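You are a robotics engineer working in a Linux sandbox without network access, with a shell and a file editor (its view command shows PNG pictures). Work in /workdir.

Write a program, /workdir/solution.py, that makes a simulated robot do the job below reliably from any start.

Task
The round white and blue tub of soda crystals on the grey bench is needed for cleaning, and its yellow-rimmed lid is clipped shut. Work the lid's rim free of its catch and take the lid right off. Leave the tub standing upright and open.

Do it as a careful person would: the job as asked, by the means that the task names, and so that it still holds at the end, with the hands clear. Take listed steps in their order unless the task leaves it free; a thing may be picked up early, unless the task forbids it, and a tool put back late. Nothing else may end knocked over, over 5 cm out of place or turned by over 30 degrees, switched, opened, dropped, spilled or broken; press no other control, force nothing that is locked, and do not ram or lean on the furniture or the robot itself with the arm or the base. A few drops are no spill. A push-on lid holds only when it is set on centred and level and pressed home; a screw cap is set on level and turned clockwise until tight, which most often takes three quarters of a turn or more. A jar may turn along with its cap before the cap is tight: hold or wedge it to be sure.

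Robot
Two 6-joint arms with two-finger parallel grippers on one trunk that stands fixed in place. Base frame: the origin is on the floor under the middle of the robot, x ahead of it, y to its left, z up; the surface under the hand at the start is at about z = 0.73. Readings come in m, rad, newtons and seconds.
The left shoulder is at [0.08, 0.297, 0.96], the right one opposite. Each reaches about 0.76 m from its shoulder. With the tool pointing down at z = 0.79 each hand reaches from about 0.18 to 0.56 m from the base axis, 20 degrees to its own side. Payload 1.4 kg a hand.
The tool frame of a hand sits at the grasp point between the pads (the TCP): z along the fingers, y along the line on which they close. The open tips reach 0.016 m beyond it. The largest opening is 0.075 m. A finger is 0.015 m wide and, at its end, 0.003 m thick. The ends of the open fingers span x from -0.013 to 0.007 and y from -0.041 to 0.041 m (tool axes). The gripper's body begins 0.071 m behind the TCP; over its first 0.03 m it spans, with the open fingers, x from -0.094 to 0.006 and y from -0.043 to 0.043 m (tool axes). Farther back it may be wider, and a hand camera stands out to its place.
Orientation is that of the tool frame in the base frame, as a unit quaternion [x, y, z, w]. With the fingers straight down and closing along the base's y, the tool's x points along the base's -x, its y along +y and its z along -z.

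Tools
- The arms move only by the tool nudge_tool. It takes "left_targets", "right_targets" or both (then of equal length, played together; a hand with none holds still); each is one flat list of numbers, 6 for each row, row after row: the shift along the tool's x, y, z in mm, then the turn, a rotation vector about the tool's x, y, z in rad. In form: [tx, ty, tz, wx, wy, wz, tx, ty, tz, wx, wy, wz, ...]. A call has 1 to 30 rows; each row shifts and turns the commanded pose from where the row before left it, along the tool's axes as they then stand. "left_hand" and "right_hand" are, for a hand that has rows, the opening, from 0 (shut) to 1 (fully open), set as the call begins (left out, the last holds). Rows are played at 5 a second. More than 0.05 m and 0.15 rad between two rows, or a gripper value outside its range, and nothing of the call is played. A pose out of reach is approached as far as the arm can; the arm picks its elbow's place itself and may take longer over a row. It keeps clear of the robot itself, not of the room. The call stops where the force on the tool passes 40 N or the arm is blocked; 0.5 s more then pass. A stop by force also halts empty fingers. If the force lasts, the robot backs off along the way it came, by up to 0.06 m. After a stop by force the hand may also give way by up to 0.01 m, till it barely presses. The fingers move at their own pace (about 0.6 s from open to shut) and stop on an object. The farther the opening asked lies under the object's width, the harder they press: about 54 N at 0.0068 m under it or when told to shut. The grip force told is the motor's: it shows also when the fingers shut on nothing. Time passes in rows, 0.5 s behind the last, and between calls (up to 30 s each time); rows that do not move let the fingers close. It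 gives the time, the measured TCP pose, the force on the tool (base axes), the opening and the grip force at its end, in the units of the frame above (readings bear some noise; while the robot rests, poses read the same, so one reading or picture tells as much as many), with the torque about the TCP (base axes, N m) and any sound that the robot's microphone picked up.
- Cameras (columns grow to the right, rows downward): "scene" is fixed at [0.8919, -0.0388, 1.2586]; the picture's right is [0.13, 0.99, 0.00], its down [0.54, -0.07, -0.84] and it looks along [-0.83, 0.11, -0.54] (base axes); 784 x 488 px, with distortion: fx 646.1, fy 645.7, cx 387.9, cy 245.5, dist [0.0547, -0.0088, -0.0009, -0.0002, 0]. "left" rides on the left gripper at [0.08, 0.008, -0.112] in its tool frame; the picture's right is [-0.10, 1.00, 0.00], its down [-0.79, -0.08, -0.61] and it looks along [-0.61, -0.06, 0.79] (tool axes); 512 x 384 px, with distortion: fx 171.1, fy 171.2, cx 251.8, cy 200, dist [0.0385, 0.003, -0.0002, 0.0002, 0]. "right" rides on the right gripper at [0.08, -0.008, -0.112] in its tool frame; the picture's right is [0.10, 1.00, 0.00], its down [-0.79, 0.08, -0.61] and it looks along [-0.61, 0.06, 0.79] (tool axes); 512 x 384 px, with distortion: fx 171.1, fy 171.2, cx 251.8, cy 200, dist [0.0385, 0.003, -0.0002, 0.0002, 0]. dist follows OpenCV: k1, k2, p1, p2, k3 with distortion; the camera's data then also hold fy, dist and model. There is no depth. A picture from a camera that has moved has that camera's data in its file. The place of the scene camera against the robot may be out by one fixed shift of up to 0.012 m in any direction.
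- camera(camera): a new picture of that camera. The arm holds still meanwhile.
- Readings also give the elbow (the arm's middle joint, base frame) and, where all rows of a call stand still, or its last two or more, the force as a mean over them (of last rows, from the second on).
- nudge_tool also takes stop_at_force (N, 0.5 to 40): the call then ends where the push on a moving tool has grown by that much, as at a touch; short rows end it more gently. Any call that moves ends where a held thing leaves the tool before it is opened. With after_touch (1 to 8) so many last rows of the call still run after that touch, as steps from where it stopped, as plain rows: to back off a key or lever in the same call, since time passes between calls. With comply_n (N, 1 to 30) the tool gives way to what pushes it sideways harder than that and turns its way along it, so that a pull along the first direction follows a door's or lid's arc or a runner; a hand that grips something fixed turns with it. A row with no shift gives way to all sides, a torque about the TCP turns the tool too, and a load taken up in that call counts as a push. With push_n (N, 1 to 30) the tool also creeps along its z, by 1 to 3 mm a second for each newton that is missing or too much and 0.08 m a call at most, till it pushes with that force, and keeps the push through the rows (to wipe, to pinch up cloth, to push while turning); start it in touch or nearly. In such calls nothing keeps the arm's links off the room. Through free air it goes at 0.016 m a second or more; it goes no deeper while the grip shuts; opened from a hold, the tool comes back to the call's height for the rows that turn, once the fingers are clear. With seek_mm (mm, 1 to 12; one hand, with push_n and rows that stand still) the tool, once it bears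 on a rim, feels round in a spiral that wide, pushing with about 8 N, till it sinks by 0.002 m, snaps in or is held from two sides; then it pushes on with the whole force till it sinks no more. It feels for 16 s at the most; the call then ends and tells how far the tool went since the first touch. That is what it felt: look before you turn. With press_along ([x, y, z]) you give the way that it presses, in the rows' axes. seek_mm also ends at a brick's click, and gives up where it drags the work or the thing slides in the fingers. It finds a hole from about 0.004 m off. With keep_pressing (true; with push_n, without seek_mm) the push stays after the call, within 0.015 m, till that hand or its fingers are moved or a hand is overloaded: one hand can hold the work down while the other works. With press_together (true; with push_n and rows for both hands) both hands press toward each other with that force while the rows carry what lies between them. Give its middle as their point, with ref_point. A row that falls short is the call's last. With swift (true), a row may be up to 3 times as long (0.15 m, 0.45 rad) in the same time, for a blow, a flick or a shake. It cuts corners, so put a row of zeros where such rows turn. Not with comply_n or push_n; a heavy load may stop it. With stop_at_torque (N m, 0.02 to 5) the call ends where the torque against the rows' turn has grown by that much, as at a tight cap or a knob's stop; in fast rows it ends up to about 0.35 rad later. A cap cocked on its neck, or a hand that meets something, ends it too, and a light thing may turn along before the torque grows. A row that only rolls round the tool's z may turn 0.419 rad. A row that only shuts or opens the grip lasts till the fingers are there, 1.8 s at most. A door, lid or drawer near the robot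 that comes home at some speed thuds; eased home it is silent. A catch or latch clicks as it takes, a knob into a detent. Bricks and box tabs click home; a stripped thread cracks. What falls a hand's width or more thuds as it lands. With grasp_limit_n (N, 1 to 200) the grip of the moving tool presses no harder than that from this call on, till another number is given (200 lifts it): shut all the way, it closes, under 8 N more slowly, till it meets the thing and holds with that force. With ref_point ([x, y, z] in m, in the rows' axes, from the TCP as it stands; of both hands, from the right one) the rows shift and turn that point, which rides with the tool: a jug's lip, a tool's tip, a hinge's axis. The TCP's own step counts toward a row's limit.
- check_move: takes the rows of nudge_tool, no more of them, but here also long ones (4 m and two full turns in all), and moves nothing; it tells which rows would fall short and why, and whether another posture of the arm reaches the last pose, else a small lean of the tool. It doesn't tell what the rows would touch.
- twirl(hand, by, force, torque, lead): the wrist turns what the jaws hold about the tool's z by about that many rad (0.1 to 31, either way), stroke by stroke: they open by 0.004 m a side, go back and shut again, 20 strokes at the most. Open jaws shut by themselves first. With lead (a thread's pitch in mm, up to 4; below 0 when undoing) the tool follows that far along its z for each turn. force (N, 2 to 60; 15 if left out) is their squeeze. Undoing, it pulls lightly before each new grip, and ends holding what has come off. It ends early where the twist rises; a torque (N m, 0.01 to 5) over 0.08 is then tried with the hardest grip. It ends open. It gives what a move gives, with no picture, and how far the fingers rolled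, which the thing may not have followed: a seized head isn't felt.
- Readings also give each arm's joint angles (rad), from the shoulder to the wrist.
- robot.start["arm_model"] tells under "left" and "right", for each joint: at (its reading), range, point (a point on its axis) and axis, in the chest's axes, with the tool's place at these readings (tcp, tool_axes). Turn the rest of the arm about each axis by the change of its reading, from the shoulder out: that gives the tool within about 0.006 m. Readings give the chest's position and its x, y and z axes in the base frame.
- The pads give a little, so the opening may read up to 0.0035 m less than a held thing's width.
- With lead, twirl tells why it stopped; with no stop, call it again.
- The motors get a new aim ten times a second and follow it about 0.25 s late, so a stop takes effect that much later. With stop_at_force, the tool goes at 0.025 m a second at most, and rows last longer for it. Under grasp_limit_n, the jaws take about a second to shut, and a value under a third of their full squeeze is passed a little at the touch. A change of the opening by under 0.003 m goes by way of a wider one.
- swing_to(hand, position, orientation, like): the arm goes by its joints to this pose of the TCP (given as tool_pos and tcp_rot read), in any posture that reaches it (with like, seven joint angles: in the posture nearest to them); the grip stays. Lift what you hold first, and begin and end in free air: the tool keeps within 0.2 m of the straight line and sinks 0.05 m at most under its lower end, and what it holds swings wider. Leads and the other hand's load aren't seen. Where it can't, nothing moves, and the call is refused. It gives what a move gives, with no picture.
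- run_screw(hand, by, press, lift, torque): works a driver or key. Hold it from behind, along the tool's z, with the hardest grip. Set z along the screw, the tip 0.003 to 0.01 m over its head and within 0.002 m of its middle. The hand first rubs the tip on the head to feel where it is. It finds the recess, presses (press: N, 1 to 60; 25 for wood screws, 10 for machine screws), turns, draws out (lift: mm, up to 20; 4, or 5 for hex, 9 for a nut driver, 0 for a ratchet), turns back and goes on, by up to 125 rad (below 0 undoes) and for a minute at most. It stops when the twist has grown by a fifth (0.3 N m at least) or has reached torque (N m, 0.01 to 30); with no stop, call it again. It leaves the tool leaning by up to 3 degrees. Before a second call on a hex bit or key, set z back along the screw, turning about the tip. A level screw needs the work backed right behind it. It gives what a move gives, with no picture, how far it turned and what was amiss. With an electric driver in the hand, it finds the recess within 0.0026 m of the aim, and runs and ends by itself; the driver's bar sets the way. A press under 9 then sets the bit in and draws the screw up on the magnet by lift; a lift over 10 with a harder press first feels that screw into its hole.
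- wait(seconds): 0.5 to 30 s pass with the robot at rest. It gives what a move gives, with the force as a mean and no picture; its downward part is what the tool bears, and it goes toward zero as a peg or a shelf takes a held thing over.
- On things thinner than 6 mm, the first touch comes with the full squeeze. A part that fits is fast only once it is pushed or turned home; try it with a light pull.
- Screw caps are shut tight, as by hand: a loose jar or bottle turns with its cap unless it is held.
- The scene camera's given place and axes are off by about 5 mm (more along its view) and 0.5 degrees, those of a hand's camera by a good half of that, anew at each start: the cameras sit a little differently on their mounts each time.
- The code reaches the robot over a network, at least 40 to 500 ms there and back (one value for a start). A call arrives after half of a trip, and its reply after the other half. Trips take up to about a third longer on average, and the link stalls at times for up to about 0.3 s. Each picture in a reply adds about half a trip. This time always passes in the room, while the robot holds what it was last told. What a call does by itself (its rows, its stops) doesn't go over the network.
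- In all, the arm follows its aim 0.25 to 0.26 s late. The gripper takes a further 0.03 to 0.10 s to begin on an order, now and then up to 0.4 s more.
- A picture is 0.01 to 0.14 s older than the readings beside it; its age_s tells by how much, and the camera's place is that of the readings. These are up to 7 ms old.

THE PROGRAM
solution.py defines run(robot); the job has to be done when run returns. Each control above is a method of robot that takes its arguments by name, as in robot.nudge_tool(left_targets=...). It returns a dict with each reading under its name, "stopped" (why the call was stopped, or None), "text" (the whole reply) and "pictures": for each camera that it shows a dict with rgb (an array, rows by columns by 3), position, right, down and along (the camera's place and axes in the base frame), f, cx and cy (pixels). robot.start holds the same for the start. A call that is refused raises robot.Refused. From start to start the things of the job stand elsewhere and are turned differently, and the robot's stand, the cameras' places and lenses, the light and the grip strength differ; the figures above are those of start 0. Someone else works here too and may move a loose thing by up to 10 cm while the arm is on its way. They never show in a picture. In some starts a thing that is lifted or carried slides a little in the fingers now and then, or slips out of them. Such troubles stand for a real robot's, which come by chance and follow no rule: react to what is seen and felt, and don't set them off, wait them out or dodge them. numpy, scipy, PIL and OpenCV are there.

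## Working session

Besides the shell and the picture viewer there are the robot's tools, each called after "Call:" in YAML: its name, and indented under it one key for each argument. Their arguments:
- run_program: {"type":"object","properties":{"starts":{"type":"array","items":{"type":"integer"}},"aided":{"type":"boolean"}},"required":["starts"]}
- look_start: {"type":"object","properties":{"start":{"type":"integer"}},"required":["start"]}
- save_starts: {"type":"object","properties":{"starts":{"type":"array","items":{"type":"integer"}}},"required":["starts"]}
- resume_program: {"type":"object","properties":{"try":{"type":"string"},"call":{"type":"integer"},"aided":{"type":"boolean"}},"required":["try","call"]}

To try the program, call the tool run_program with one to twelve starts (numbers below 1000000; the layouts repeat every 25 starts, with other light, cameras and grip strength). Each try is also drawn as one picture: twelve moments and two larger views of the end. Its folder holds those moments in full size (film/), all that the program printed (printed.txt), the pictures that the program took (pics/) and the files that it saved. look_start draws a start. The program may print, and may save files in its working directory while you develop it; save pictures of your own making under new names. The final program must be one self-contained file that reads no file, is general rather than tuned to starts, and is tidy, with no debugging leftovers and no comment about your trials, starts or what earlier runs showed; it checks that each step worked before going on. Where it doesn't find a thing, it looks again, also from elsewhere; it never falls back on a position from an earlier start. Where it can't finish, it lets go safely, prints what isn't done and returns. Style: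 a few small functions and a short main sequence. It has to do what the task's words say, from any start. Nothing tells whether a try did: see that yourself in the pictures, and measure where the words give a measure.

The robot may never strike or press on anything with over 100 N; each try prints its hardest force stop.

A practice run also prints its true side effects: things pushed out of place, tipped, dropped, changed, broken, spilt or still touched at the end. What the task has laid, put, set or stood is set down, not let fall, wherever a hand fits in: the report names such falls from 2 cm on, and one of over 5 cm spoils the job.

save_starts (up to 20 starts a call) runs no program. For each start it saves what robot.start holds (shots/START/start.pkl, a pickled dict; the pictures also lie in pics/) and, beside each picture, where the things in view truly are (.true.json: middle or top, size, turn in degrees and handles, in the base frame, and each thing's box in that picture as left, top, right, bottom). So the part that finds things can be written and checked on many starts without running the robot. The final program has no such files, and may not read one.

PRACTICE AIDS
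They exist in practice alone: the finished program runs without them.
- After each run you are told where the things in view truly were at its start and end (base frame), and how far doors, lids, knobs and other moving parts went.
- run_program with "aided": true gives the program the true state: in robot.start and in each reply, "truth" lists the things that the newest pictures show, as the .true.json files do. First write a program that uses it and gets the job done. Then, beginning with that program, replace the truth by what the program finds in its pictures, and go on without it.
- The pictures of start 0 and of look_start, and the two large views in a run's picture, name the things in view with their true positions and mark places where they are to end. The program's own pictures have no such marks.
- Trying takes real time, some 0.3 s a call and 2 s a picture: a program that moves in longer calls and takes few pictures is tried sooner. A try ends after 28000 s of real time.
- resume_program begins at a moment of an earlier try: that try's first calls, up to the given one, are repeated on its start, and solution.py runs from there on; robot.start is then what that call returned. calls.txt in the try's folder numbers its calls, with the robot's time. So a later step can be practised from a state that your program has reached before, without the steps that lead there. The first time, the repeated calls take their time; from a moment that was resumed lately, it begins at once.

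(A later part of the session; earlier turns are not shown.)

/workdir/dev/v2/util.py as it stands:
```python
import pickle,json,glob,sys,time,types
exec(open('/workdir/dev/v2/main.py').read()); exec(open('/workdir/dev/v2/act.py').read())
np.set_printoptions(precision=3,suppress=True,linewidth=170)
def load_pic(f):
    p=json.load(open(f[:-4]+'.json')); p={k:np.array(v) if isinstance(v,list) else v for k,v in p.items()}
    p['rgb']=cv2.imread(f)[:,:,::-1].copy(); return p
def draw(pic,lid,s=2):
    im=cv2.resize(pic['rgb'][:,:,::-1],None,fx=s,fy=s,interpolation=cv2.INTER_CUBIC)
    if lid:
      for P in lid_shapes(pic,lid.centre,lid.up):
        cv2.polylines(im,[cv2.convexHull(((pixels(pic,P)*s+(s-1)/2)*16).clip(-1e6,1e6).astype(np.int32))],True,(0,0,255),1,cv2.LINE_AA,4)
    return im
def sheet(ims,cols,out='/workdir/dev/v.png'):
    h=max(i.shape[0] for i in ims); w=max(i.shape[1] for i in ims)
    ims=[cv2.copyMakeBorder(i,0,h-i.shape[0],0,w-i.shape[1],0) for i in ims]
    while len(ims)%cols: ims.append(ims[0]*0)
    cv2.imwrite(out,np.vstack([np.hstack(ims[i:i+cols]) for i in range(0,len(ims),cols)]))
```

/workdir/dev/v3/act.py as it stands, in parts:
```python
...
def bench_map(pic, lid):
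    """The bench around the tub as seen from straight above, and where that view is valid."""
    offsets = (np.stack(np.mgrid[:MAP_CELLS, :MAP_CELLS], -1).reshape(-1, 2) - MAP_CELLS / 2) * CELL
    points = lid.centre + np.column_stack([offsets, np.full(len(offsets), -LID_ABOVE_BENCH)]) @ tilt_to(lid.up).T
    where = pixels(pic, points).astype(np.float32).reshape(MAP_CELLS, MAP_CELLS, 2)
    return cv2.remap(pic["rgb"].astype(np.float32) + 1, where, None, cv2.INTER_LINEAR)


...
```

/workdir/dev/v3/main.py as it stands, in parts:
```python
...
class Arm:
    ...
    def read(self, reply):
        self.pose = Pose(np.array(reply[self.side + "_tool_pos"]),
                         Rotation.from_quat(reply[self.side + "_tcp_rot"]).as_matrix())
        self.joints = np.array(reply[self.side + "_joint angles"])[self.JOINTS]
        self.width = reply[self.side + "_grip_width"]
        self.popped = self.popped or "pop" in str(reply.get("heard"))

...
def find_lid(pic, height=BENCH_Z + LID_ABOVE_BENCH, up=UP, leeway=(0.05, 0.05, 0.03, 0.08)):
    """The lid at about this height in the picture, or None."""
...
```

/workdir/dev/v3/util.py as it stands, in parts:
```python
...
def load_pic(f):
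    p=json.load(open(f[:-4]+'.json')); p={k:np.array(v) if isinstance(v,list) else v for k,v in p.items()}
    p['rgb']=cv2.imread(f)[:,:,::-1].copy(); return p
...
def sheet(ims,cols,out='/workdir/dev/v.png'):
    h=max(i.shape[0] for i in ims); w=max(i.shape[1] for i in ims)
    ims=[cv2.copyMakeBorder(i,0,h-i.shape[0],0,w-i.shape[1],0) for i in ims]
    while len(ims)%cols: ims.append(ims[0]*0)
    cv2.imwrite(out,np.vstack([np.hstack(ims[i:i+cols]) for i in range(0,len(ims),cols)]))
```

View /workdir/dev/v.png

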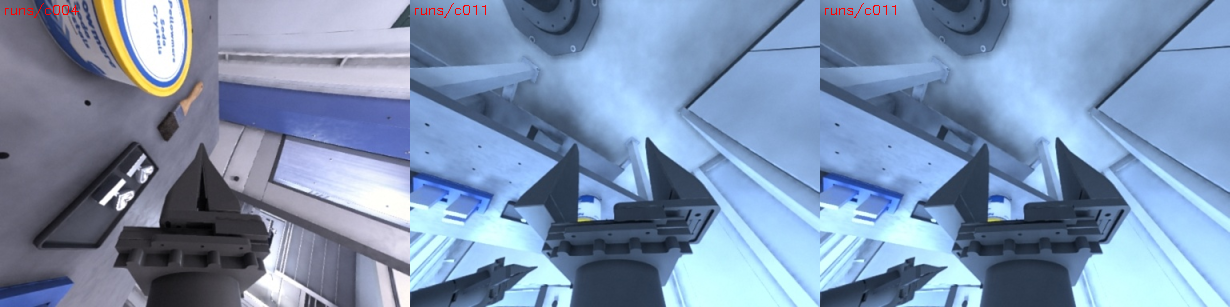

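```bash
cd /workdir && cat dev/v3/main.py
```

```text
"""Unclip the lid of the soda tub, lift it off and lay it on the bench.

Shut fingertips go against the tub's wall just under the rim and are spread: the lower one
holds the wall down while the upper one lifts the rim out of its catch. The loose lid is then
pinched by its rim and laid on a clear patch of the bench.
"""
from collections import namedtuple
from itertools import product

import cv2
import numpy as np
from scipy.optimize import least_squares
from scipy.spatial.transform import Rotation

UP = np.array([0.0, 0.0, 1.0])
BENCH_Z = 0.73
LID_ABOVE_BENCH = 0.106
LID_R, LID_H, LABEL_R, WALL_R = 0.0578, 0.010, 0.0475, 0.054
FINGERTIP = np.array([-0.003, 0.0, 0.016])  # tool frame: middle of the shut tips' edge
TIP_CORNER = np.array([0.007, 0.0, 0.016])  # tool frame: that edge's corner on the camera's side
LEAD = 0.11  # how far the lower prying tip advances on the upper one, per unit of opening
LAY_PITCH = np.radians(35)

Pose = namedtuple("Pose", "p R")
Lid = namedtuple("Lid", "centre up score")
# Tips at the wall: heading of the tub's middle from them, their depth under the lid's middle,
# the hand's angles (off that heading, down, about itself) and the side that its camera is on.
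Stance = namedtuple("Stance", "inward below slant pitch cant flip")


class GiveUp(Exception):
    """The job cannot be finished."""


# ---------------------------------------------------------------- geometry

def unit(v):
    return v / np.linalg.norm(v)


def turn(vector):
    return cv2.Rodrigues(np.asarray(vector, float))[0]


def tilt_to(up):
    return turn(np.cross(UP, up))


def turn_between(start, end):
    """Rotation vector, in the axes of start, that leads to end."""
    return Rotation.from_matrix(start.T @ end).as_rotvec()


def level(heading):
    return np.array([np.cos(heading), np.sin(heading), 0.0])


def hand_axes(heading, pitch, flip):
    """Fingers pitched down along heading; camera to their left (flip 1), right (-1) or under them (0)."""
    z = level(heading) * np.cos(pitch) - UP * np.sin(pitch)
    y = level(heading + np.pi / 2)
    return np.column_stack([np.cross(y, z), y, z]) @ turn([0, 0, flip * np.pi / 2])


def circle(centre, up, radius):
    angle = np.linspace(0, 2 * np.pi, 48, endpoint=False)[:, None]
    x = unit(np.cross(up, [0.3, 1.0, 0.0]))
    return centre + radius * (np.cos(angle) * x + np.sin(angle) * np.cross(up, x))


# ---------------------------------------------------------------- arm

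class Arm:
    """One arm: its model, its last readings (pose) and the pose it was last told to take (aim)."""

    JOINTS = [0, 1, 3, 4, 5, 6]
    DRAG = np.array([0.004, 0.014, 0.006, 0.005, 0.006, 0.003])  # rad that friction holds each joint back
    STIFFNESS = np.array([80, 80, 80, 10, 10, 10])  # N m per rad

    def __init__(self, robot, side):
        model, chest = robot.start["arm_model"][side], np.array(robot.start["chest position"])
        self.robot, self.side, self.sign = robot, side, 1 if side == "left" else -1
        self.rest, self.axes = np.array(model["at"])[self.JOINTS], np.array(model["axis"])[self.JOINTS]
        self.points = np.array(model["point"])[self.JOINTS] + chest
        self.low, self.high = (np.array(model["range"])[self.JOINTS] + [0.03, -0.03]).T
        self.low[2] = 0.45  # the elbow stays bent
        self.tool = Pose(model["tcp"] + chest, Rotation.from_matrix(np.transpose(model["tool_axes"])).as_matrix())
        self.popped, self.camera_error = False, None
        self.read(robot.start)
        self.goal = self.aim = self.pose

    def read(self, reply):
        self.pose = Pose(np.array(reply[self.side + "_tool_pos"]),
                         Rotation.from_quat(reply[self.side + "_tcp_rot"]).as_matrix())
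        self.joints = np.array(reply[self.side + "_joint angles"])[self.JOINTS]
        self.width = reply[self.side + "_grip_width"]
        self.popped = self.popped or "pop" in str(reply.get("heard"))

    def bearing(self, point):
        return np.arctan2(*(point - self.points[0])[1::-1])

    def forward(self, joints):
        """Tool pose and Jacobian at these joint angles."""
        R, shift, points, axes = np.eye(3), np.zeros(3), [], []
        for angle, axis, point in zip(joints - self.rest, self.axes, self.points):
            points.append(R @ point + shift)
            axes.append(R @ axis)
            R = R @ turn(unit(axis) * angle)
            shift = points[-1] - R @ point
        p = R @ self.tool.p + shift
        return Pose(p, R @ self.tool.R), np.hstack([np.cross(axes, p - np.array(points)), axes]).T

    def solve(self, goal, joints=None):
        """Joint angles for goal and whether they reach it; at a joint's end the orientation gives way."""
        if joints is None:
            joints = np.array([-self.bearing(goal.p), 0.8, 1.2, -0.5, 1.57, 0.0])
        weight = np.repeat([1.0, 0.08], 3)
        for _ in range(40):
            pose, jacobian = self.forward(joints)
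            error = weight * np.r_[goal.p - pose.p, pose.R @ turn_between(pose.R, goal.R)]
            jacobian, free = jacobian * weight[:, None], np.ones(6)
            for _ in range(2):
                J = jacobian * free
                step = np.linalg.solve(J.T @ J + 2e-5 * np.eye(6), J.T @ error)
                free *= ~(((joints <= self.low) & (step < 0)) | ((joints >= self.high) & (step > 0)))
            joints = np.clip(joints + step / max(1, np.abs(step).max() / 0.4), self.low, self.high)
            if np.abs(step).max() < 1e-3:
                break
        return joints, np.linalg.norm(error) < 1e-3

    def reaches(self, *poses):
        return all(self.solve(pose)[1] for pose in poses)

    def rows(self, poses):
        """The poses as nudge_tool's rows, going on from the aim."""
        rows = []
        for pose in poses:
            rows += [*(self.aim.R.T @ (pose.p - self.aim.p) * 1000), *turn_between(self.aim.R, pose.R)]
            self.aim = pose
        return [float(x) for x in rows]

    def pressing(self, forces):
        """The aims that make the soft arm press with these forces where it stands."""
        joints = self.solve(self.goal, self.joints)[0]
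        give = self.forward(joints)[1][:3] / self.STIFFNESS
        return [self.forward(joints + force @ give)[0] for force in forces]

    def move(self, goal, step=0.03, opening=None):
        """Go to the reachable pose nearest to goal, by way of the joints, in rows of about step."""
        start = self.solve(self.aim, self.joints)[0]
        near = np.linalg.norm(turn_between(self.aim.R, goal.R)) < 0.5
        end = self.solve(goal, start if near else None)[0]
        self.goal, poses = self.forward(end)[0], [self.aim]
        end = end + self.DRAG * np.clip((end - self.joints) / 0.003, -1, 1)
        for share in np.linspace(0, 1, 120):
            pose = self.forward(start + (end - start) * share)[0]
            if share == 1 or np.linalg.norm(pose.p - poses[-1].p) > step \
                    or np.linalg.norm(turn_between(poses[-1].R, pose.R)) > 0.11:
                poses.append(pose)
        return follow({self: poses[1:]}, opening)

    def shift(self, by, step=0.03, opening=None):
        return self.move(Pose(self.goal.p + by, self.goal.R), step, opening)

    def grip(self, opening):
        follow({self: [self.aim] * 3}, opening)

    def picture(self):
        """A picture from the hand; the first that shows the fingers shut corrects the camera's place."""
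        pic = dict(self.robot.camera(camera=self.side)["pictures"][self.side])
        if self.camera_error is None and self.width < 0.001:
            self.camera_error = camera_error(pic, self.pose)
        if self.camera_error is not None:
            pic["position"] = pic["position"] + self.pose.R @ self.camera_error
        return pic


def follow(paths, opening=None):
    """Play each arm's poses, all arms in step; False if they were stopped."""
    robot, length = next((arm.robot, len(poses)) for arm, poses in paths.items())
    for first in range(0, length, 30):
        order = {arm.side + "_targets": arm.rows(poses[first:first + 30]) for arm, poses in paths.items()}
        if opening is not None:
            order.update({arm.side + "_hand": opening for arm in paths})
        reply = robot.nudge_tool(**order)
        for arm in paths:
            arm.read(reply)
            if reply["stopped"]:
                arm.goal = arm.aim = arm.pose
        if reply["stopped"]:
            return False
    return True


# ---------------------------------------------------------------- seeing the lid

def camera_axes(pic):
    return np.array([pic["right"], pic["down"], pic["along"]], float)


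def flatten(pic, points):
    """Points as seen by an ideal camera of focal length 1."""
    seen = (points - pic["position"]) @ camera_axes(pic).T
    return seen[:, :2] / np.maximum(seen[:, 2:], 0.01)


def pixels(pic, points):
    flat = flatten(pic, points)
    r2 = (flat ** 2).sum(1, keepdims=True)
    return flat * (1 + pic["dist"][0] * r2 + pic["dist"][1] * r2 ** 2) * [pic["f"], pic["fy"]] + [pic["cx"], pic["cy"]]


def finger_outline(grow):
    """Points along the outline of the shut fingers (tool frame), grown outward by grow."""
    z = np.linspace(-0.046, 0.014, 40)
    y = np.interp(z, [-0.05, -0.012, 0.0, 0.014], [0.0215, 0.006, 0.0037, 0.0015]) + grow
    y, z = np.r_[y, -y, np.zeros(8)], np.r_[z, z, np.full(8, 0.0155 + 2 * grow)]
    return np.column_stack([np.full(len(z), TIP_CORNER[0]), y, z])


def camera_error(pic, tool):
    """The shift of the hand's camera (tool axes) that puts the shut fingers where it shows them."""
    grey = np.log(cv2.GaussianBlur(pic["rgb"].mean(2).astype(np.float32), (0, 0), 0.7) + 10)
    shifts = np.mgrid[-27:28, -27:28].reshape(2, -1).T * 0.0003 @ camera_axes(pic)[:2]

    def shade(grow):
        points = tool.p + finger_outline(grow) @ tool.R.T - shifts[:, None]
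        where = pixels(pic, points.reshape(-1, 3)).astype(np.float32).reshape(len(shifts), -1, 2)
        return cv2.remap(grey, where, None, cv2.INTER_LINEAR)

    return tool.R.T @ shifts[np.sqrt(np.abs(shade(0.0007) - shade(-0.0007))).mean(1).argmax()]


def yellow_mask(pic):
    """Yellow pixels at double size; near clear yellow, a washed-out one counts too."""
    image = cv2.GaussianBlur(cv2.resize(pic["rgb"], None, fx=2, fy=2).astype(np.float32), (0, 0), 1.0)
    cast = np.median((pic["rgb"] + 10.0) / (pic["rgb"][..., 1:2] + 10.0), (0, 1))
    glare = np.clip((image[..., :2].min(2) - 190) / 50, 0, 1)
    r, g, b = (image / cast ** (1 - glare[..., None])).transpose(2, 0, 1)
    yellow = np.where(g > 0.62 * r, (np.minimum(r, 1.15 * g) - b) / (r + 20), 0)
    near = cv2.dilate((yellow > 0.33 - 0.15 * glare).astype(np.uint8), np.ones((31, 31), np.uint8))
    return near & (yellow > 0.2 - 0.16 * glare)


def lid_shapes(pic, centre, up):
    """Points whose hull is the lid's outline, and those whose hull is not yellow (label or tub)."""
    half = up * LID_H / 2
    shapes = [np.vstack([circle(centre - half, up, LID_R), circle(centre + 0.6 * half, up, LID_R),
                         circle(centre + half, up, LID_R - 0.002)])]
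    height = (pic["position"] - centre) @ up
    if height > LID_H:
        shapes.append(circle(centre + 0.8 * half, up, LABEL_R))
    elif height < -LID_H:
        shapes.append(np.vstack([circle(centre - half, up, WALL_R), circle(centre - 10 * half, up, WALL_R)]))
    return shapes


def edge_gaps(pic, edge, centre, up):
    """Pixels from each edge point to the nearest outline of a lid placed so."""
    gaps = []
    for shape in lid_shapes(pic, centre, up):
        hull = cv2.convexHull(flatten(pic, shape).astype(np.float32))[:, 0].astype(float)
        normal = (np.roll(hull, -1, 0) - hull)[:, ::-1] * [1, -1]
        normal /= np.linalg.norm(normal, axis=1, keepdims=True) + 1e-12
        gaps.append((edge @ normal.T - (normal * hull).sum(1)).max(1) * pic["f"])
    return np.where(np.abs(gaps[0]) < np.abs(gaps[-1]), gaps[0], gaps[-1])


def fit_lid(pic, mask, edge, guess, leeway):
    """Fit the lid to the yellow edge; leeway holds how far it may be from guess (x, y, z, lean)."""
    spread = np.array([*leeway, leeway[-1]])

    def place(change):
        return guess.centre + change[:3], unit(guess.up + np.r_[change[3:], 0])

    def cost(change, scale):
        gaps = edge_gaps(pic, edge, *place(change)) / scale
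        return np.r_[gaps / np.sqrt(1 + gaps ** 2) * np.sqrt(60 / len(gaps)), change / spread]

    change = np.zeros(5)
    for scale in (12, 4, 1.2, 0.6):
        change = least_squares(cost, change, x_scale=[.01, .01, .01, .1, .1], max_nfev=12, ftol=1e-4, args=(scale,)).x
    expected = np.zeros_like(mask)
    for value, shape in zip((1, 0), lid_shapes(pic, *place(change))):
        corners = np.clip(pixels(pic, shape) * 2 + 0.5, -4000, 4000).round().astype(np.int32)
        cv2.fillConvexPoly(expected, cv2.convexHull(corners), value)
    on_outline = (np.abs(edge_gaps(pic, edge, *place(change))) < 1.2).mean()
    return Lid(*place(change), on_outline * (expected & mask).sum() / max(expected.sum(), 1))


def yellow_patches(pic, mask):
    """Edge points (flattened) of the largest yellow patches."""
    lens = np.array([[pic["f"], 0, pic["cx"]], [0, pic["fy"], pic["cy"]], [0, 0, 1]])
    _, labels, stats, _ = cv2.connectedComponentsWithStats(cv2.dilate(mask, np.ones((15, 15), np.uint8)))
    for label in np.argsort(-stats[1:, cv2.CC_STAT_AREA])[:5] + 1:
        points = np.vstack(cv2.findContours(mask * (labels == label), cv2.RETR_LIST, cv2.CHAIN_APPROX_NONE)[0])
        points = points[((points > 1) & (points < np.array(mask.shape[::-1]) - 2)).all((1, 2))]
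        if len(points) >= 80:
            outermost = (points[:, 0] @ circle(0, UP, 1.0)[:, :2].T).argmax(0)  # these tell its size
            points = (np.vstack([points[::max(1, len(points) // 150)], points[outermost]]) - 0.5) / 2
            yield cv2.undistortPoints(points, lens, np.array(pic["dist"], float))[:, 0]


def find_lid(pic, height=BENCH_Z + LID_ABOVE_BENCH, up=UP, leeway=(0.05, 0.05, 0.03, 0.08)):
    """The lid at about this height in the picture, or None."""
    mask, found = yellow_mask(pic), []
    for edge in yellow_patches(pic, mask):
        rays = np.column_stack([edge, np.ones(len(edge))]) @ camera_axes(pic)
        rays /= np.linalg.norm(rays, axis=1, keepdims=True)
        a, b = rays[list(np.unravel_index(np.argmin(rays @ rays.T), (len(rays),) * 2))]
        middle = unit(a + b)
        distances = [2 * LID_R / np.linalg.norm(a - b)]
        if middle[2] < -0.3:
            distances.append((height - pic["position"][2]) / middle[2])
        for distance in distances:
            centre = pic["position"] + middle * distance
            if abs(centre[2] - height) < 0.08:
                found.append(fit_lid(pic, mask, edge, Lid(centre, up, 0), leeway))
    return max((lid for lid in found if lid.score > 0.35), key=lambda lid: lid.score, default=None)


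def find_lid_again(pic, known):
    """The lid close to where it was known to be, or None."""
    mask = yellow_mask(pic)
    found = [fit_lid(pic, mask, edge, known, (0.02, 0.02, 0.02, 0.08)) for edge in yellow_patches(pic, mask)]
    return max((lid for lid in found if lid.score > 0.35 and np.linalg.norm(lid.centre - known.centre) < 0.025),
               key=lambda lid: lid.score, default=None)
```

```bash
cd /workdir && cat dev/v3/act.py; echo ------; cat dev/v3/x2.py; echo ------; cat dev/v3/log.py; echo -----; cat dev/v3/mk.sh; echo ----; cat dev/v3/util.py
```

```text
# ---------------------------------------------------------------- seeing the bench

CELL, MAP_CELLS = 0.002, 320


def bench_map(pic, lid):
    """The bench around the tub as seen from straight above, and where that view is valid."""
    offsets = (np.stack(np.mgrid[:MAP_CELLS, :MAP_CELLS], -1).reshape(-1, 2) - MAP_CELLS / 2) * CELL
    points = lid.centre + np.column_stack([offsets, np.full(len(offsets), -LID_ABOVE_BENCH)]) @ tilt_to(lid.up).T
    where = pixels(pic, points).astype(np.float32).reshape(MAP_CELLS, MAP_CELLS, 2)
    return cv2.remap(pic["rgb"].astype(np.float32) + 1, where, None, cv2.INTER_LINEAR)


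def clear_spots(pic, lid):
    """Offsets from the tub of places with room for the lid, the best first."""
    return [np.array([-0.11, -0.11, 0])]


# ---------------------------------------------------------------- planning

def wall_pose(lid, stance, depth):
    """The hand with the corner of its tips depth beyond the tub's wall."""
    lean = tilt_to(lid.up)
    R = hand_axes(stance.inward - stance.flip * stance.slant, stance.pitch, stance.flip)
    R = lean @ R @ turn([0, 0, stance.flip * stance.cant])
    return Pose(lid.centre + lean @ (level(stance.inward) * (depth - WALL_R) - UP * stance.below) - R @ TIP_CORNER, R)


def standoff_pose(lid, stance):
    pose = wall_pose(lid, stance, -0.05)
    return Pose(pose.p + (0.065 + stance.below) * UP, pose.R)


def first_in_reach(arm, lid, stances):
    return next((stance for stance in stances if arm.reaches(
        wall_pose(lid, stance, 0.03), wall_pose(lid, stance, -0.03), standoff_pose(lid, stance))), None)


def pry_stances(arm, helper, lid):
    """Stances on opposite sides of the tub, for the prying hand and the bracing one (None if out of reach)."""
    alone = None
    for pitch, brace_pitches in product(np.radians([0, 3, 6]), np.radians([[30, 25], [20, 12]])):
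        for inward in -arm.sign * np.radians([85, 95, 75, 105, 65, 55, 45]):
            cants = {slant: np.arcsin((LEAD + np.sin(pitch)) / np.sin(slant)) for slant in np.radians([25, 35])}
            stance = first_in_reach(arm, lid, (Stance(inward, 0.0115, slant, pitch, cant, -arm.sign)
                                               for slant, cant in cants.items()))
            brace = stance and first_in_reach(helper, lid, (
                Stance(inward + np.pi, 0.02, slant, down, 0, arm.sign)
                for down, slant in product(brace_pitches, np.radians([25, 40, 55, 70]))))
            if brace:
                return stance, brace
            alone = alone or stance
    return alone, None


def pinch_stance(arm, lid):
    return first_in_reach(arm, lid, (
        Stance(arm.bearing(lid.centre) - arm.sign * away, 0, -0.19, pitch, 0, -arm.sign)
        for pitch, away in product(np.radians([0, 4, 8, 12, 16]), np.radians([20, 30, 10, 40, 0, 50, 60]))))


# ---------------------------------------------------------------- steps

def overlook(arm, point):
    """Take a picture of point from above."""
    heading = arm.bearing(point)
    arm.shift(UP * max(0, 0.93 - arm.pose.p[2]))
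    arm.move(Pose(np.r_[(point - 0.14 * level(heading))[:2], BENCH_Z + 0.27], hand_axes(heading, 1.35, 0)), opening=0.0)
    return arm.picture()


def park(arm):
    heading = 0.25 * arm.sign
    arm.move(Pose(np.r_[(arm.points[0] + 0.27 * level(heading))[:2], BENCH_Z + 0.29], hand_axes(heading, 1.4, 0)))


def locate(arm):
    """Where the lid is on the tub: from the scene camera, else from the hand above the bench."""
    lid = find_lid(arm.robot.camera(camera="scene")["pictures"]["scene"])
    for x, y in ((0.6, 0.0), (0.48, 0.0), (0.7, 0.15), (0.65, -0.2)):
        lid = lid or find_lid(overlook(arm, np.array([x, y, BENCH_Z])))
    if lid is None:
        raise GiveUp("the tub was not found")
    return lid


def close_in(arm, lid, stance, opening):
    """Bring the tips near the wall by the hand's camera; the lid as that shows it, or None if it has gone."""
    arm.move(standoff_pose(lid, stance), opening=opening)
    seen = find_lid(arm.picture(), lid.centre[2])
    if seen is None or np.linalg.norm((seen.centre - lid.centre)[:2]) > 0.05:
        return None
    for depth, step in ((-0.03, 0.02), (-0.008, 0.006)):
        arm.move(wall_pose(seen, stance, depth), step)
        seen = find_lid_again(arm.picture(), seen)
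        if seen is None:
            return None
    return seen


def back_off(arm, stance):
    arm.shift(-0.035 * level(stance.inward), 0.01)
    arm.shift(UP * max(0, BENCH_Z + 0.19 - arm.goal.p[2]))


def squeeze(stances, forces):
    follow({arm: arm.pressing(np.outer(forces, level(stance.inward))) for arm, stance in stances.items()})


def spread(arm, stances, lid, force):
    """With the tub pressed between the hands, open the prying tips between wall and rim."""
    for hand, stance in stances.items():
        seen = close_in(hand, lid, stance, 0.0)
        if seen is None:
            return
        hand.move(wall_pose(seen, stance, -0.001), 0.004)
    squeeze(stances, np.linspace(0, force, 10))
    arm.picture()
    arm.grip(0.3)
    arm.picture()
    squeeze(stances, np.linspace(force, 0, 8))
------


def reclip(arm, lid):
    h = arm.bearing(lid.centre); R = hand_axes(h, 0.8, -1)
    at = lambda z: Pose(lid.centre + UP * z - R @ FINGERTIP, R)
    arm.move(at(0.07), opening=0.0); l2 = find_lid(arm.picture()); lid = l2 or lid
    arm.move(at(0.025), 0.01); arm.move(at(0.003), 0.006); n0 = len(open('log.txt').read())
    follow({arm: arm.pressing(np.outer(np.r_[np.linspace(1, 20, 14), 20, 20, 20, np.linspace(20, 0, 8)], -UP))})
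    arm.move(at(0.07), 0.015); return 'snap' in open('log.txt').read()[n0:]
def run(robot):
    arm, helper = Arm(robot, "left"), Arm(robot, "right"); park(helper); lid = locate(arm)
    for force in (8, 5, 8, 5, 11, 8):
        stance, brace = pry_stances(arm, helper, lid); stances = {helper: brace, arm: stance}; arm.popped = False
        spread(arm, stances, lid, force); L('RESULT', force, arm.popped)
        for hand in stances: back_off(hand, stances[hand])
        lid = find_lid(arm.picture()) or lid
        if arm.popped:
            park(helper)
            if not (reclip(arm, lid) or reclip(arm, lid)): L('NO RECLIP'); return
------


# ---- dev logging
np.set_printoptions(precision=3, suppress=True, linewidth=200)
_log = open('log.txt', 'w'); _n = [0]
def L(*a): print(*a, file=_log, flush=True)
def _fmt(x):
    if isinstance(x, Lid): return f'Lid({(x.centre*1000).round(1)} {x.up[:2]} {x.score:.2f})'
    if isinstance(x, np.ndarray): return str((x*1000).round(1))
    if isinstance(x, Stance): return f'St(in {np.degrees(x.inward):.0f} sl {np.degrees(x.slant):.0f} p {np.degrees(x.pitch):.0f} c {np.degrees(x.cant):.0f} {x.flip})'
    if isinstance(x, (tuple, list)): return '(' + ' '.join(map(_fmt, x[:4])) + ')'
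    return 'pic' if isinstance(x, dict) else str(x)
def _wrap(name):
    f = globals().get(name)
    if f is None: return
    def g(*a, **k):
        r = f(*a, **k); L(' ', name, '->', _fmt(r)); return r
    globals()[name] = g
for _x in 'camera_error find_lid pry_stances pinch_stance close_in pry take_lid lay_lid locate clear_spots choose_spot'.split(): _wrap(_x)
class _Spy:
    def __init__(s, r): s.r = r; s.start = r.start; s.Refused = r.Refused; s.n = 0
    def __getattr__(s, name):
        def call(**k):
            rep = getattr(s.r, name)(**k); s.n += 1
            side = 'right' if 'right_targets' in k and 'left_targets' not in k else 'left'
            notes = [l for l in rep['text'].split('\n') if l.strip() and not l.startswith(('left_', 'right_', 'chest', 'clock', 'taken', 'stops so far', 'truth')) and 'picture' not in l and 'joints allow' not in l]
            if name == 'camera':
                t = rep.get('truth'); t = (t['things'] if isinstance(t, dict) else t) or []
                L(s.n, 'camera', k['camera'], *[f"{x['name'][-3:]} {x['centre']} y{x['yaw']:.0f} t{x['tilt']}" for x in t if x['name'] in ('lid', 'soda crystals tub')], *notes)
                cv2.imwrite(f'c{s.n:03d}.jpg', rep['pictures'][k['camera']]['rgb'][:, :, ::-1])
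            else:
                L(s.n, f"t={rep['clock']:.1f}", side[0], len(k.get(side + '_targets', [])) // 6, 'rows', (np.array(rep[side + '_tool_pos']) * 1000).round(1), 'F', rep[side + '_force'], 'w', rep[side + '_grip_width'], 'q', np.round(rep[side + '_joint angles'], 2)[[0, 1, 3, 4, 5, 6]], *(['RF', rep['right_force']] if len([x for x in k if 'targets' in x]) > 1 else []), *notes)
            return rep
        return call
_run = run
def run(robot): _run(_Spy(robot))

_pic = Arm.picture
def _picture(arm):
    pic = _pic(arm); lid = _last.get(arm.side)
    if lid is not None and np.linalg.norm(arm.pose.p - lid.centre) < 0.11 and abs(arm.pose.p[2] - lid.centre[2]) < 0.04: lid = _again(pic, lid)
    else: lid = None
    if lid is not None:
        d = lid.centre - arm.pose.p - arm.pose.R @ TIP_CORNER
        below = d @ lid.up; d = d - below * lid.up; n = unit(d); R = arm.pose.R; ydown = -R[:, 1] * np.sign(R[2, 1])
        L(f"  geo gap {np.linalg.norm(d)*1000-54:.1f} below {below*1000:.1f} slant {np.degrees(np.arcsin(np.cross(R[:,2], n) @ lid.up)):.0f} lead {ydown @ n:.2f} pitch {np.degrees(np.arcsin(-R[:,2] @ lid.up)):.1f} score {lid.score:.2f}")
    return pic
Arm.picture = _picture; _last = {}; _again = find_lid_again; _wp = wall_pose
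def wall_pose(lid, stance, depth):
    _last['left' if stance.flip < 0 else 'right'] = lid; return _wp(lid, stance, depth)
-----
#!/bin/bash
cd /workdir/dev/v3; cat main.py act.py "$@" > /workdir/solution.py
----
import pickle,json,glob,sys,time,types
exec(open('/workdir/dev/v3/main.py').read()); exec(open('/workdir/dev/v3/act.py').read())
np.set_printoptions(precision=3,suppress=True,linewidth=170)
def load_pic(f):
    p=json.load(open(f[:-4]+'.json')); p={k:np.array(v) if isinstance(v,list) else v for k,v in p.items()}
    p['rgb']=cv2.imread(f)[:,:,::-1].copy(); return p
def draw(pic,lid,s=2):
    im=cv2.resize(pic['rgb'][:,:,::-1],None,fx=s,fy=s,interpolation=cv2.INTER_CUBIC)
    if lid:
      for P in lid_shapes(pic,lid.centre,lid.up):
        cv2.polylines(im,[cv2.convexHull(((pixels(pic,P)*s+(s-1)/2)*16).clip(-1e6,1e6).astype(np.int32))],True,(0,0,255),1,cv2.LINE_AA,4)
    return im
def sheet(ims,cols,out='/workdir/dev/v.png'):
    h=max(i.shape[0] for i in ims); w=max(i.shape[1] for i in ims)
    ims=[cv2.copyMakeBorder(i,0,h-i.shape[0],0,w-i.shape[1],0) for i in ims]
    while len(ims)%cols: ims.append(ims[0]*0)
    cv2.imwrite(out,np.vstack([np.hstack(ims[i:i+cols]) for i in range(0,len(ims),cols)]))
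```

```bash
cd /workdir && cat dev/v2/act.py; ls runs | tail -40
```

```text
# ---------------------------------------------------------------- seeing the bench

CELL, MAP_CELLS = 0.002, 320


def bench_map(pic, lid):
    """The bench around the tub as seen from straight above, and where that view is valid."""
    offsets = (np.stack(np.mgrid[:MAP_CELLS, :MAP_CELLS], -1).reshape(-1, 2) - MAP_CELLS / 2) * CELL
    points = lid.centre + np.column_stack([offsets, np.full(len(offsets), -LID_ABOVE_BENCH)]) @ tilt_to(lid.up).T
    where = pixels(pic, points).astype(np.float32).reshape(MAP_CELLS, MAP_CELLS, 2)
    return cv2.remap(pic["rgb"].astype(np.float32) + 1, where, None, cv2.INTER_LINEAR)


def clear_spots(pic, lid):
    """Offsets from the tub of places with room for the lid, the best first."""
    return [np.array([-0.11, -0.11, 0])]


# ---------------------------------------------------------------- steps

BELOW = 0.0115


def tilt_to(up):
    return turn(np.cross(UP, up))


def overlook(arm, point):
    """Take a picture of point from above."""
    heading = arm.bearing(point)
    arm.shift(UP * max(0, 0.93 - arm.pose.p[2]))
    arm.move(Pose(np.r_[(point - 0.14 * level(heading))[:2], BENCH_Z + 0.27], hand_axes(heading, 1.35, 0)), opening=0.0)
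    return arm.picture()


def park(arm):
    heading = 0.25 * arm.sign
    arm.move(Pose(np.r_[(arm.points[0] + 0.27 * level(heading))[:2], BENCH_Z + 0.29], hand_axes(heading, 1.4, 0)))


def locate(arm):
    """Where the lid is on the tub: from the scene camera, else from the hand above the bench."""
    lid = find_lid(arm.robot.camera(camera="scene")["pictures"]["scene"])
    for x, y in ((0.6, 0.0), (0.48, 0.0), (0.7, 0.15), (0.65, -0.2)):
        lid = lid or find_lid(overlook(arm, np.array([x, y, BENCH_Z])))
    if lid is None:
        raise GiveUp("the tub was not found")
    return lid


def standoff_pose(lid, stance):
    R = tilt_to(lid.up) @ hand_axes(*stance)
    return Pose(lid.centre - 0.115 * level(stance.heading) - 0.02 * R[:, 0] + 0.06 * UP, R)


def pry_pose(lid, stance, depth):
    """The shut tips' upper corner just under the rim, depth beyond the wall; the lower finger leads."""
    R = tilt_to(lid.up) @ hand_axes(*stance) @ turn([0, 0, stance.flip * CANT])
    inward = tilt_to(lid.up) @ level(stance.heading + stance.flip * SLANT)
    return Pose(lid.centre + inward * (depth - WALL_R) - lid.up * BELOW - R @ TIP_CORNER, R)


def pinch_pose(lid, stance, depth):
    """The rim between the tips, which are depth beyond the wall."""
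    R = tilt_to(lid.up) @ hand_axes(*stance)
    return Pose(lid.centre + tilt_to(lid.up) @ level(stance.heading) * (depth - WALL_R) - R @ FINGERTIP, R)


def choose_stance(arm, lid):
    """The most level way of the hand to the rim that the arm can take, or None."""
    for pitch in np.radians([0, 4, 8, 12, 16, 20]):
        for away in np.radians([30, 40, 20, 50, 10, 60, 0, 70]):
            for flip in (-arm.sign, arm.sign):
                stance = Stance(arm.bearing(lid.centre) - arm.sign * away, pitch, flip)
                if arm.reaches(pry_pose(lid, stance, 0.02), pry_pose(lid, stance, -0.02), standoff_pose(lid, stance),
                               pinch_pose(lid, stance, -0.02), pinch_pose(lid, stance, 0.02)):
                    return stance
    return None


def face_tub(arm, lid, opening):
    """Bring the hand before the tub; the lid as the hand's camera places it, and the stance."""
    for _ in range(5):
        stance = choose_stance(arm, lid)
        if stance is None:
            raise GiveUp("the tub is out of reach")
        arm.move(standoff_pose(lid, stance), opening=opening)
        seen = find_lid(arm.picture(), lid.centre[2], lid.up)
        if seen and np.linalg.norm(seen.centre - lid.centre) < 0.012 and seen.up @ lid.up > 0.999:
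            return seen, stance
        lid = seen or locate(arm)
    raise GiveUp("the hand's camera does not show the lid")


def close_in(arm, lid, stance, pose_at, depths):
    """Bring the tips to each depth in turn, looking at the lid after each step; the lid, or None."""
    for depth in depths:
        arm.move(pose_at(lid, stance, depth), 0.02 if depth < -0.03 else 0.006)
        lid = find_lid_again(arm.picture(), lid)
        if lid is None:
            break
        geo(arm, lid)
    return lid


def geo(arm, lid):
    d = lid.centre - arm.pose.p - arm.pose.R @ TIP_CORNER
    below = d @ lid.up; d = d - below * lid.up; n = unit(d); R = arm.pose.R
    ydown = -R[:, 1] * np.sign(R[2, 1])
    L(f"  geo gap {np.linalg.norm(d)*1000-54:.1f} below {below*1000:.1f} slant {np.degrees(np.arcsin(np.cross(R[:,2], n) @ lid.up)):.0f} lead {ydown @ n:.2f} pitch {np.degrees(np.arcsin(-R[:,2] @ lid.up)):.1f} score {lid.score:.2f}")
    return below


def back_off(arm, stance):
    arm.shift(-0.035 * level(stance.heading), 0.01)


def pry(arm, lid):
    """Spread the fingers between wall and rim until the catch is heard to let go."""
    for attempt in range(3):
        lid, stance = face_tub(arm, lid, 0.0)
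        near = close_in(arm, lid, stance, pry_pose, (-0.035, -0.015, -0.006, 0.005))
        if near:
            inward = level(stance.heading + stance.flip * SLANT)
            arm.shift(UP * (geo(arm, near) - 0.006) + 0.002 * inward, 0.003)
            near = find_lid_again(arm.picture(), near); L('  BEFORE'); geo(arm, near)
            arm.shift(0.005 * inward, 0.003, opening=0.35)
            arm.picture()
        back_off(arm, stance)
        if "pop" in " ".join(arm.sounds):
            return lid
    raise GiveUp("the lid is still clipped on")


def take_lid(arm, lid):
    """Pinch the loose lid by its rim and lift it clear of the tub."""
    for attempt in range(4):
        lid, stance = face_tub(arm, lid, 0.45)
        if close_in(arm, lid, stance, pinch_pose, 0.003):
            arm.grip(0.0)
            arm.picture()
            if 0.005 < arm.width < 0.014:
                arm.shift(0.055 * UP, 0.008)
                arm.picture()
                if arm.width > 0.005:
                    return lid, stance
            arm.grip(0.45)
        back_off(arm, stance)
    raise GiveUp("the loose lid is still on the tub")


def lay_pose(arm, spot, flip, height):
    """The hand, pitched down, with its tips height above the near rim of a lid lying at spot."""
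    heading = arm.bearing(spot)
    R = hand_axes(heading, LAY_PITCH, flip)
    return Pose(spot - WALL_R * level(heading) + height * UP - R @ FINGERTIP, R)


def lay_lid(arm, spot, flip):
    """Lower the lid's far edge onto the bench, then let the near edge down on the lower finger."""
    far_edge_down = 2 * LID_R * np.sin(LAY_PITCH)
    arm.move(lay_pose(arm, spot, flip, LID_ABOVE_BENCH + 0.085), 0.02)
    arm.picture()
    arm.move(lay_pose(arm, spot, flip, far_edge_down + 0.02), 0.015)
    arm.picture()
    arm.move(lay_pose(arm, spot, flip, far_edge_down - 0.005), 0.005)
    arm.picture()
    arm.grip(0.25)
    arm.picture()
    arm.move(lay_pose(arm, spot, flip, 0.03), 0.006)
    arm.picture()
    arm.move(lay_pose(arm, spot, flip, 0.005), 0.006)
    arm.picture()
    arm.shift(-0.03 * level(arm.bearing(spot)), 0.006)
    arm.picture()


def run(robot):
    arm, other = Arm(robot, "left"), Arm(robot, "right")
    try:
        park(other)
        lid = pry(arm, locate(arm))
        pic = overlook(arm, lid.centre)
        find_lid(pic); return
        offset = clear_spots(pic, find_lid(pic))[0]
        lid, stance = take_lid(arm, lid)
        spot = lid.centre + offset - LID_ABOVE_BENCH * UP
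        lay_lid(arm, spot, stance.flip)
        overlook(arm, lid.centre)
    except GiveUp as trouble:
        print("Not done:", trouble)
007_start6
008_start10
009_start10
010_start10
011_start10
012_start12
013_start9
014_start2
015_start2
016_start2
017_start2
018_start2
019_start14
020_start0
020_start1
021_start1
021_start10
021_start12
021_start2
021_start22
021_start24
021_start3
021_start4
021_start5
021_start6
021_start7
021_start8
022_start1
022_start10
022_start3
022_start4
022_start7
023_start10
024_start19
024_start21
025_start10
025_start21
026_start0
026_start12
026_start21
```

```bash
cd /workdir && cat > dev/v3/to.py <<'EOF'
exec(open('/workdir/dev/v3/util.py').read())
fs=[sorted(glob.glob(f'/workdir/runs/{r}/pics/*left.png'))[-1] for r in ['021_start2','021_start6','021_start8','021_start22','021_start24','022_start1','022_start10','022_start3','022_start4','022_start7']]
ims=[]
for f in fs:
    p=load_pic(f); l=find_lid(p); print(f,l, p['position'])
    if l is None: continue
    m=bench_map(p,l._replace(up=l.up))[::-1,::-1,::-1].clip(0,255).astype(np.uint8)
    ims.append(cv2.resize(m,None,fx=1.2,fy=1.2))
sheet(ims,4)
EOF
python3 dev/v3/to.py
```

```text
/workdir/runs/021_start2/pics/034_left.png Lid(centre=array([ 0.673, -0.103,  0.895]), up=array([-0.088,  0.045,  0.995]), score=np.float64(0.8569098828727439)) [0.421 0.074 1.05 ]
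/workdir/runs/021_start6/pics/047_left.png Lid(centre=array([ 0.637, -0.001,  0.84 ]), up=array([-0.014, -0.   ,  1.   ]), score=np.float64(0.8489443495240421)) [0.422 0.123 1.055]
/workdir/runs/021_start8/pics/034_left.png Lid(centre=array([0.638, 0.012, 0.834]), up=array([ 0.009, -0.01 ,  1.   ]), score=np.float64(0.9266139240506329)) [0.424 0.133 1.064]
/workdir/runs/021_start22/pics/022_left.png Lid(centre=array([0.394, 0.01 , 0.845]), up=array([0.009, 0.007, 1.   ]), score=np.float64(0.8582446528602324)) [0.222 0.172 1.089]
/workdir/runs/021_start24/pics/019_left.png Lid(centre=array([ 0.663, -0.146,  0.836]), up=array([ 0.001, -0.003,  1.   ]), score=np.float64(0.8224248911724827)) [0.446 0.029 1.023]
/workdir/runs/022_start1/pics/066_left.png Lid(centre=array([0.629, 0.005, 0.864]), up=array([-0.061,  0.013,  0.998]), score=np.float64(0.9014665127278656)) [0.409 0.128 1.074]
/workdir/runs/022_start10/pics/024_left.png Lid(centre=array([0.626, 0.175, 0.854]), up=array([-0.032, -0.005,  0.999]), score=np.float64(0.8782732486095501)) [0.389 0.241 1.089]
/workdir/runs/022_start3/pics/064_left.png Lid(centre=array([ 0.571, -0.156,  0.843]), up=array([-0.013, -0.005,  1.   ]), score=np.float64(0.9172340796092108)) [0.387 0.026 1.039]
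/workdir/runs/022_start4/pics/026_left.png Lid(centre=array([0.597, 0.053, 0.851]), up=array([-0.003,  0.035,  0.999]), score=np.float64(0.8495057461306599)) [0.383 0.165 1.088]
/workdir/runs/022_start7/pics/044_left.png Lid(centre=array([ 0.542, -0.115,  0.838]), up=array([ 0.006, -0.007,  1.   ]), score=np.float64(0.889748896931238)) [0.361 0.058 1.071]
```

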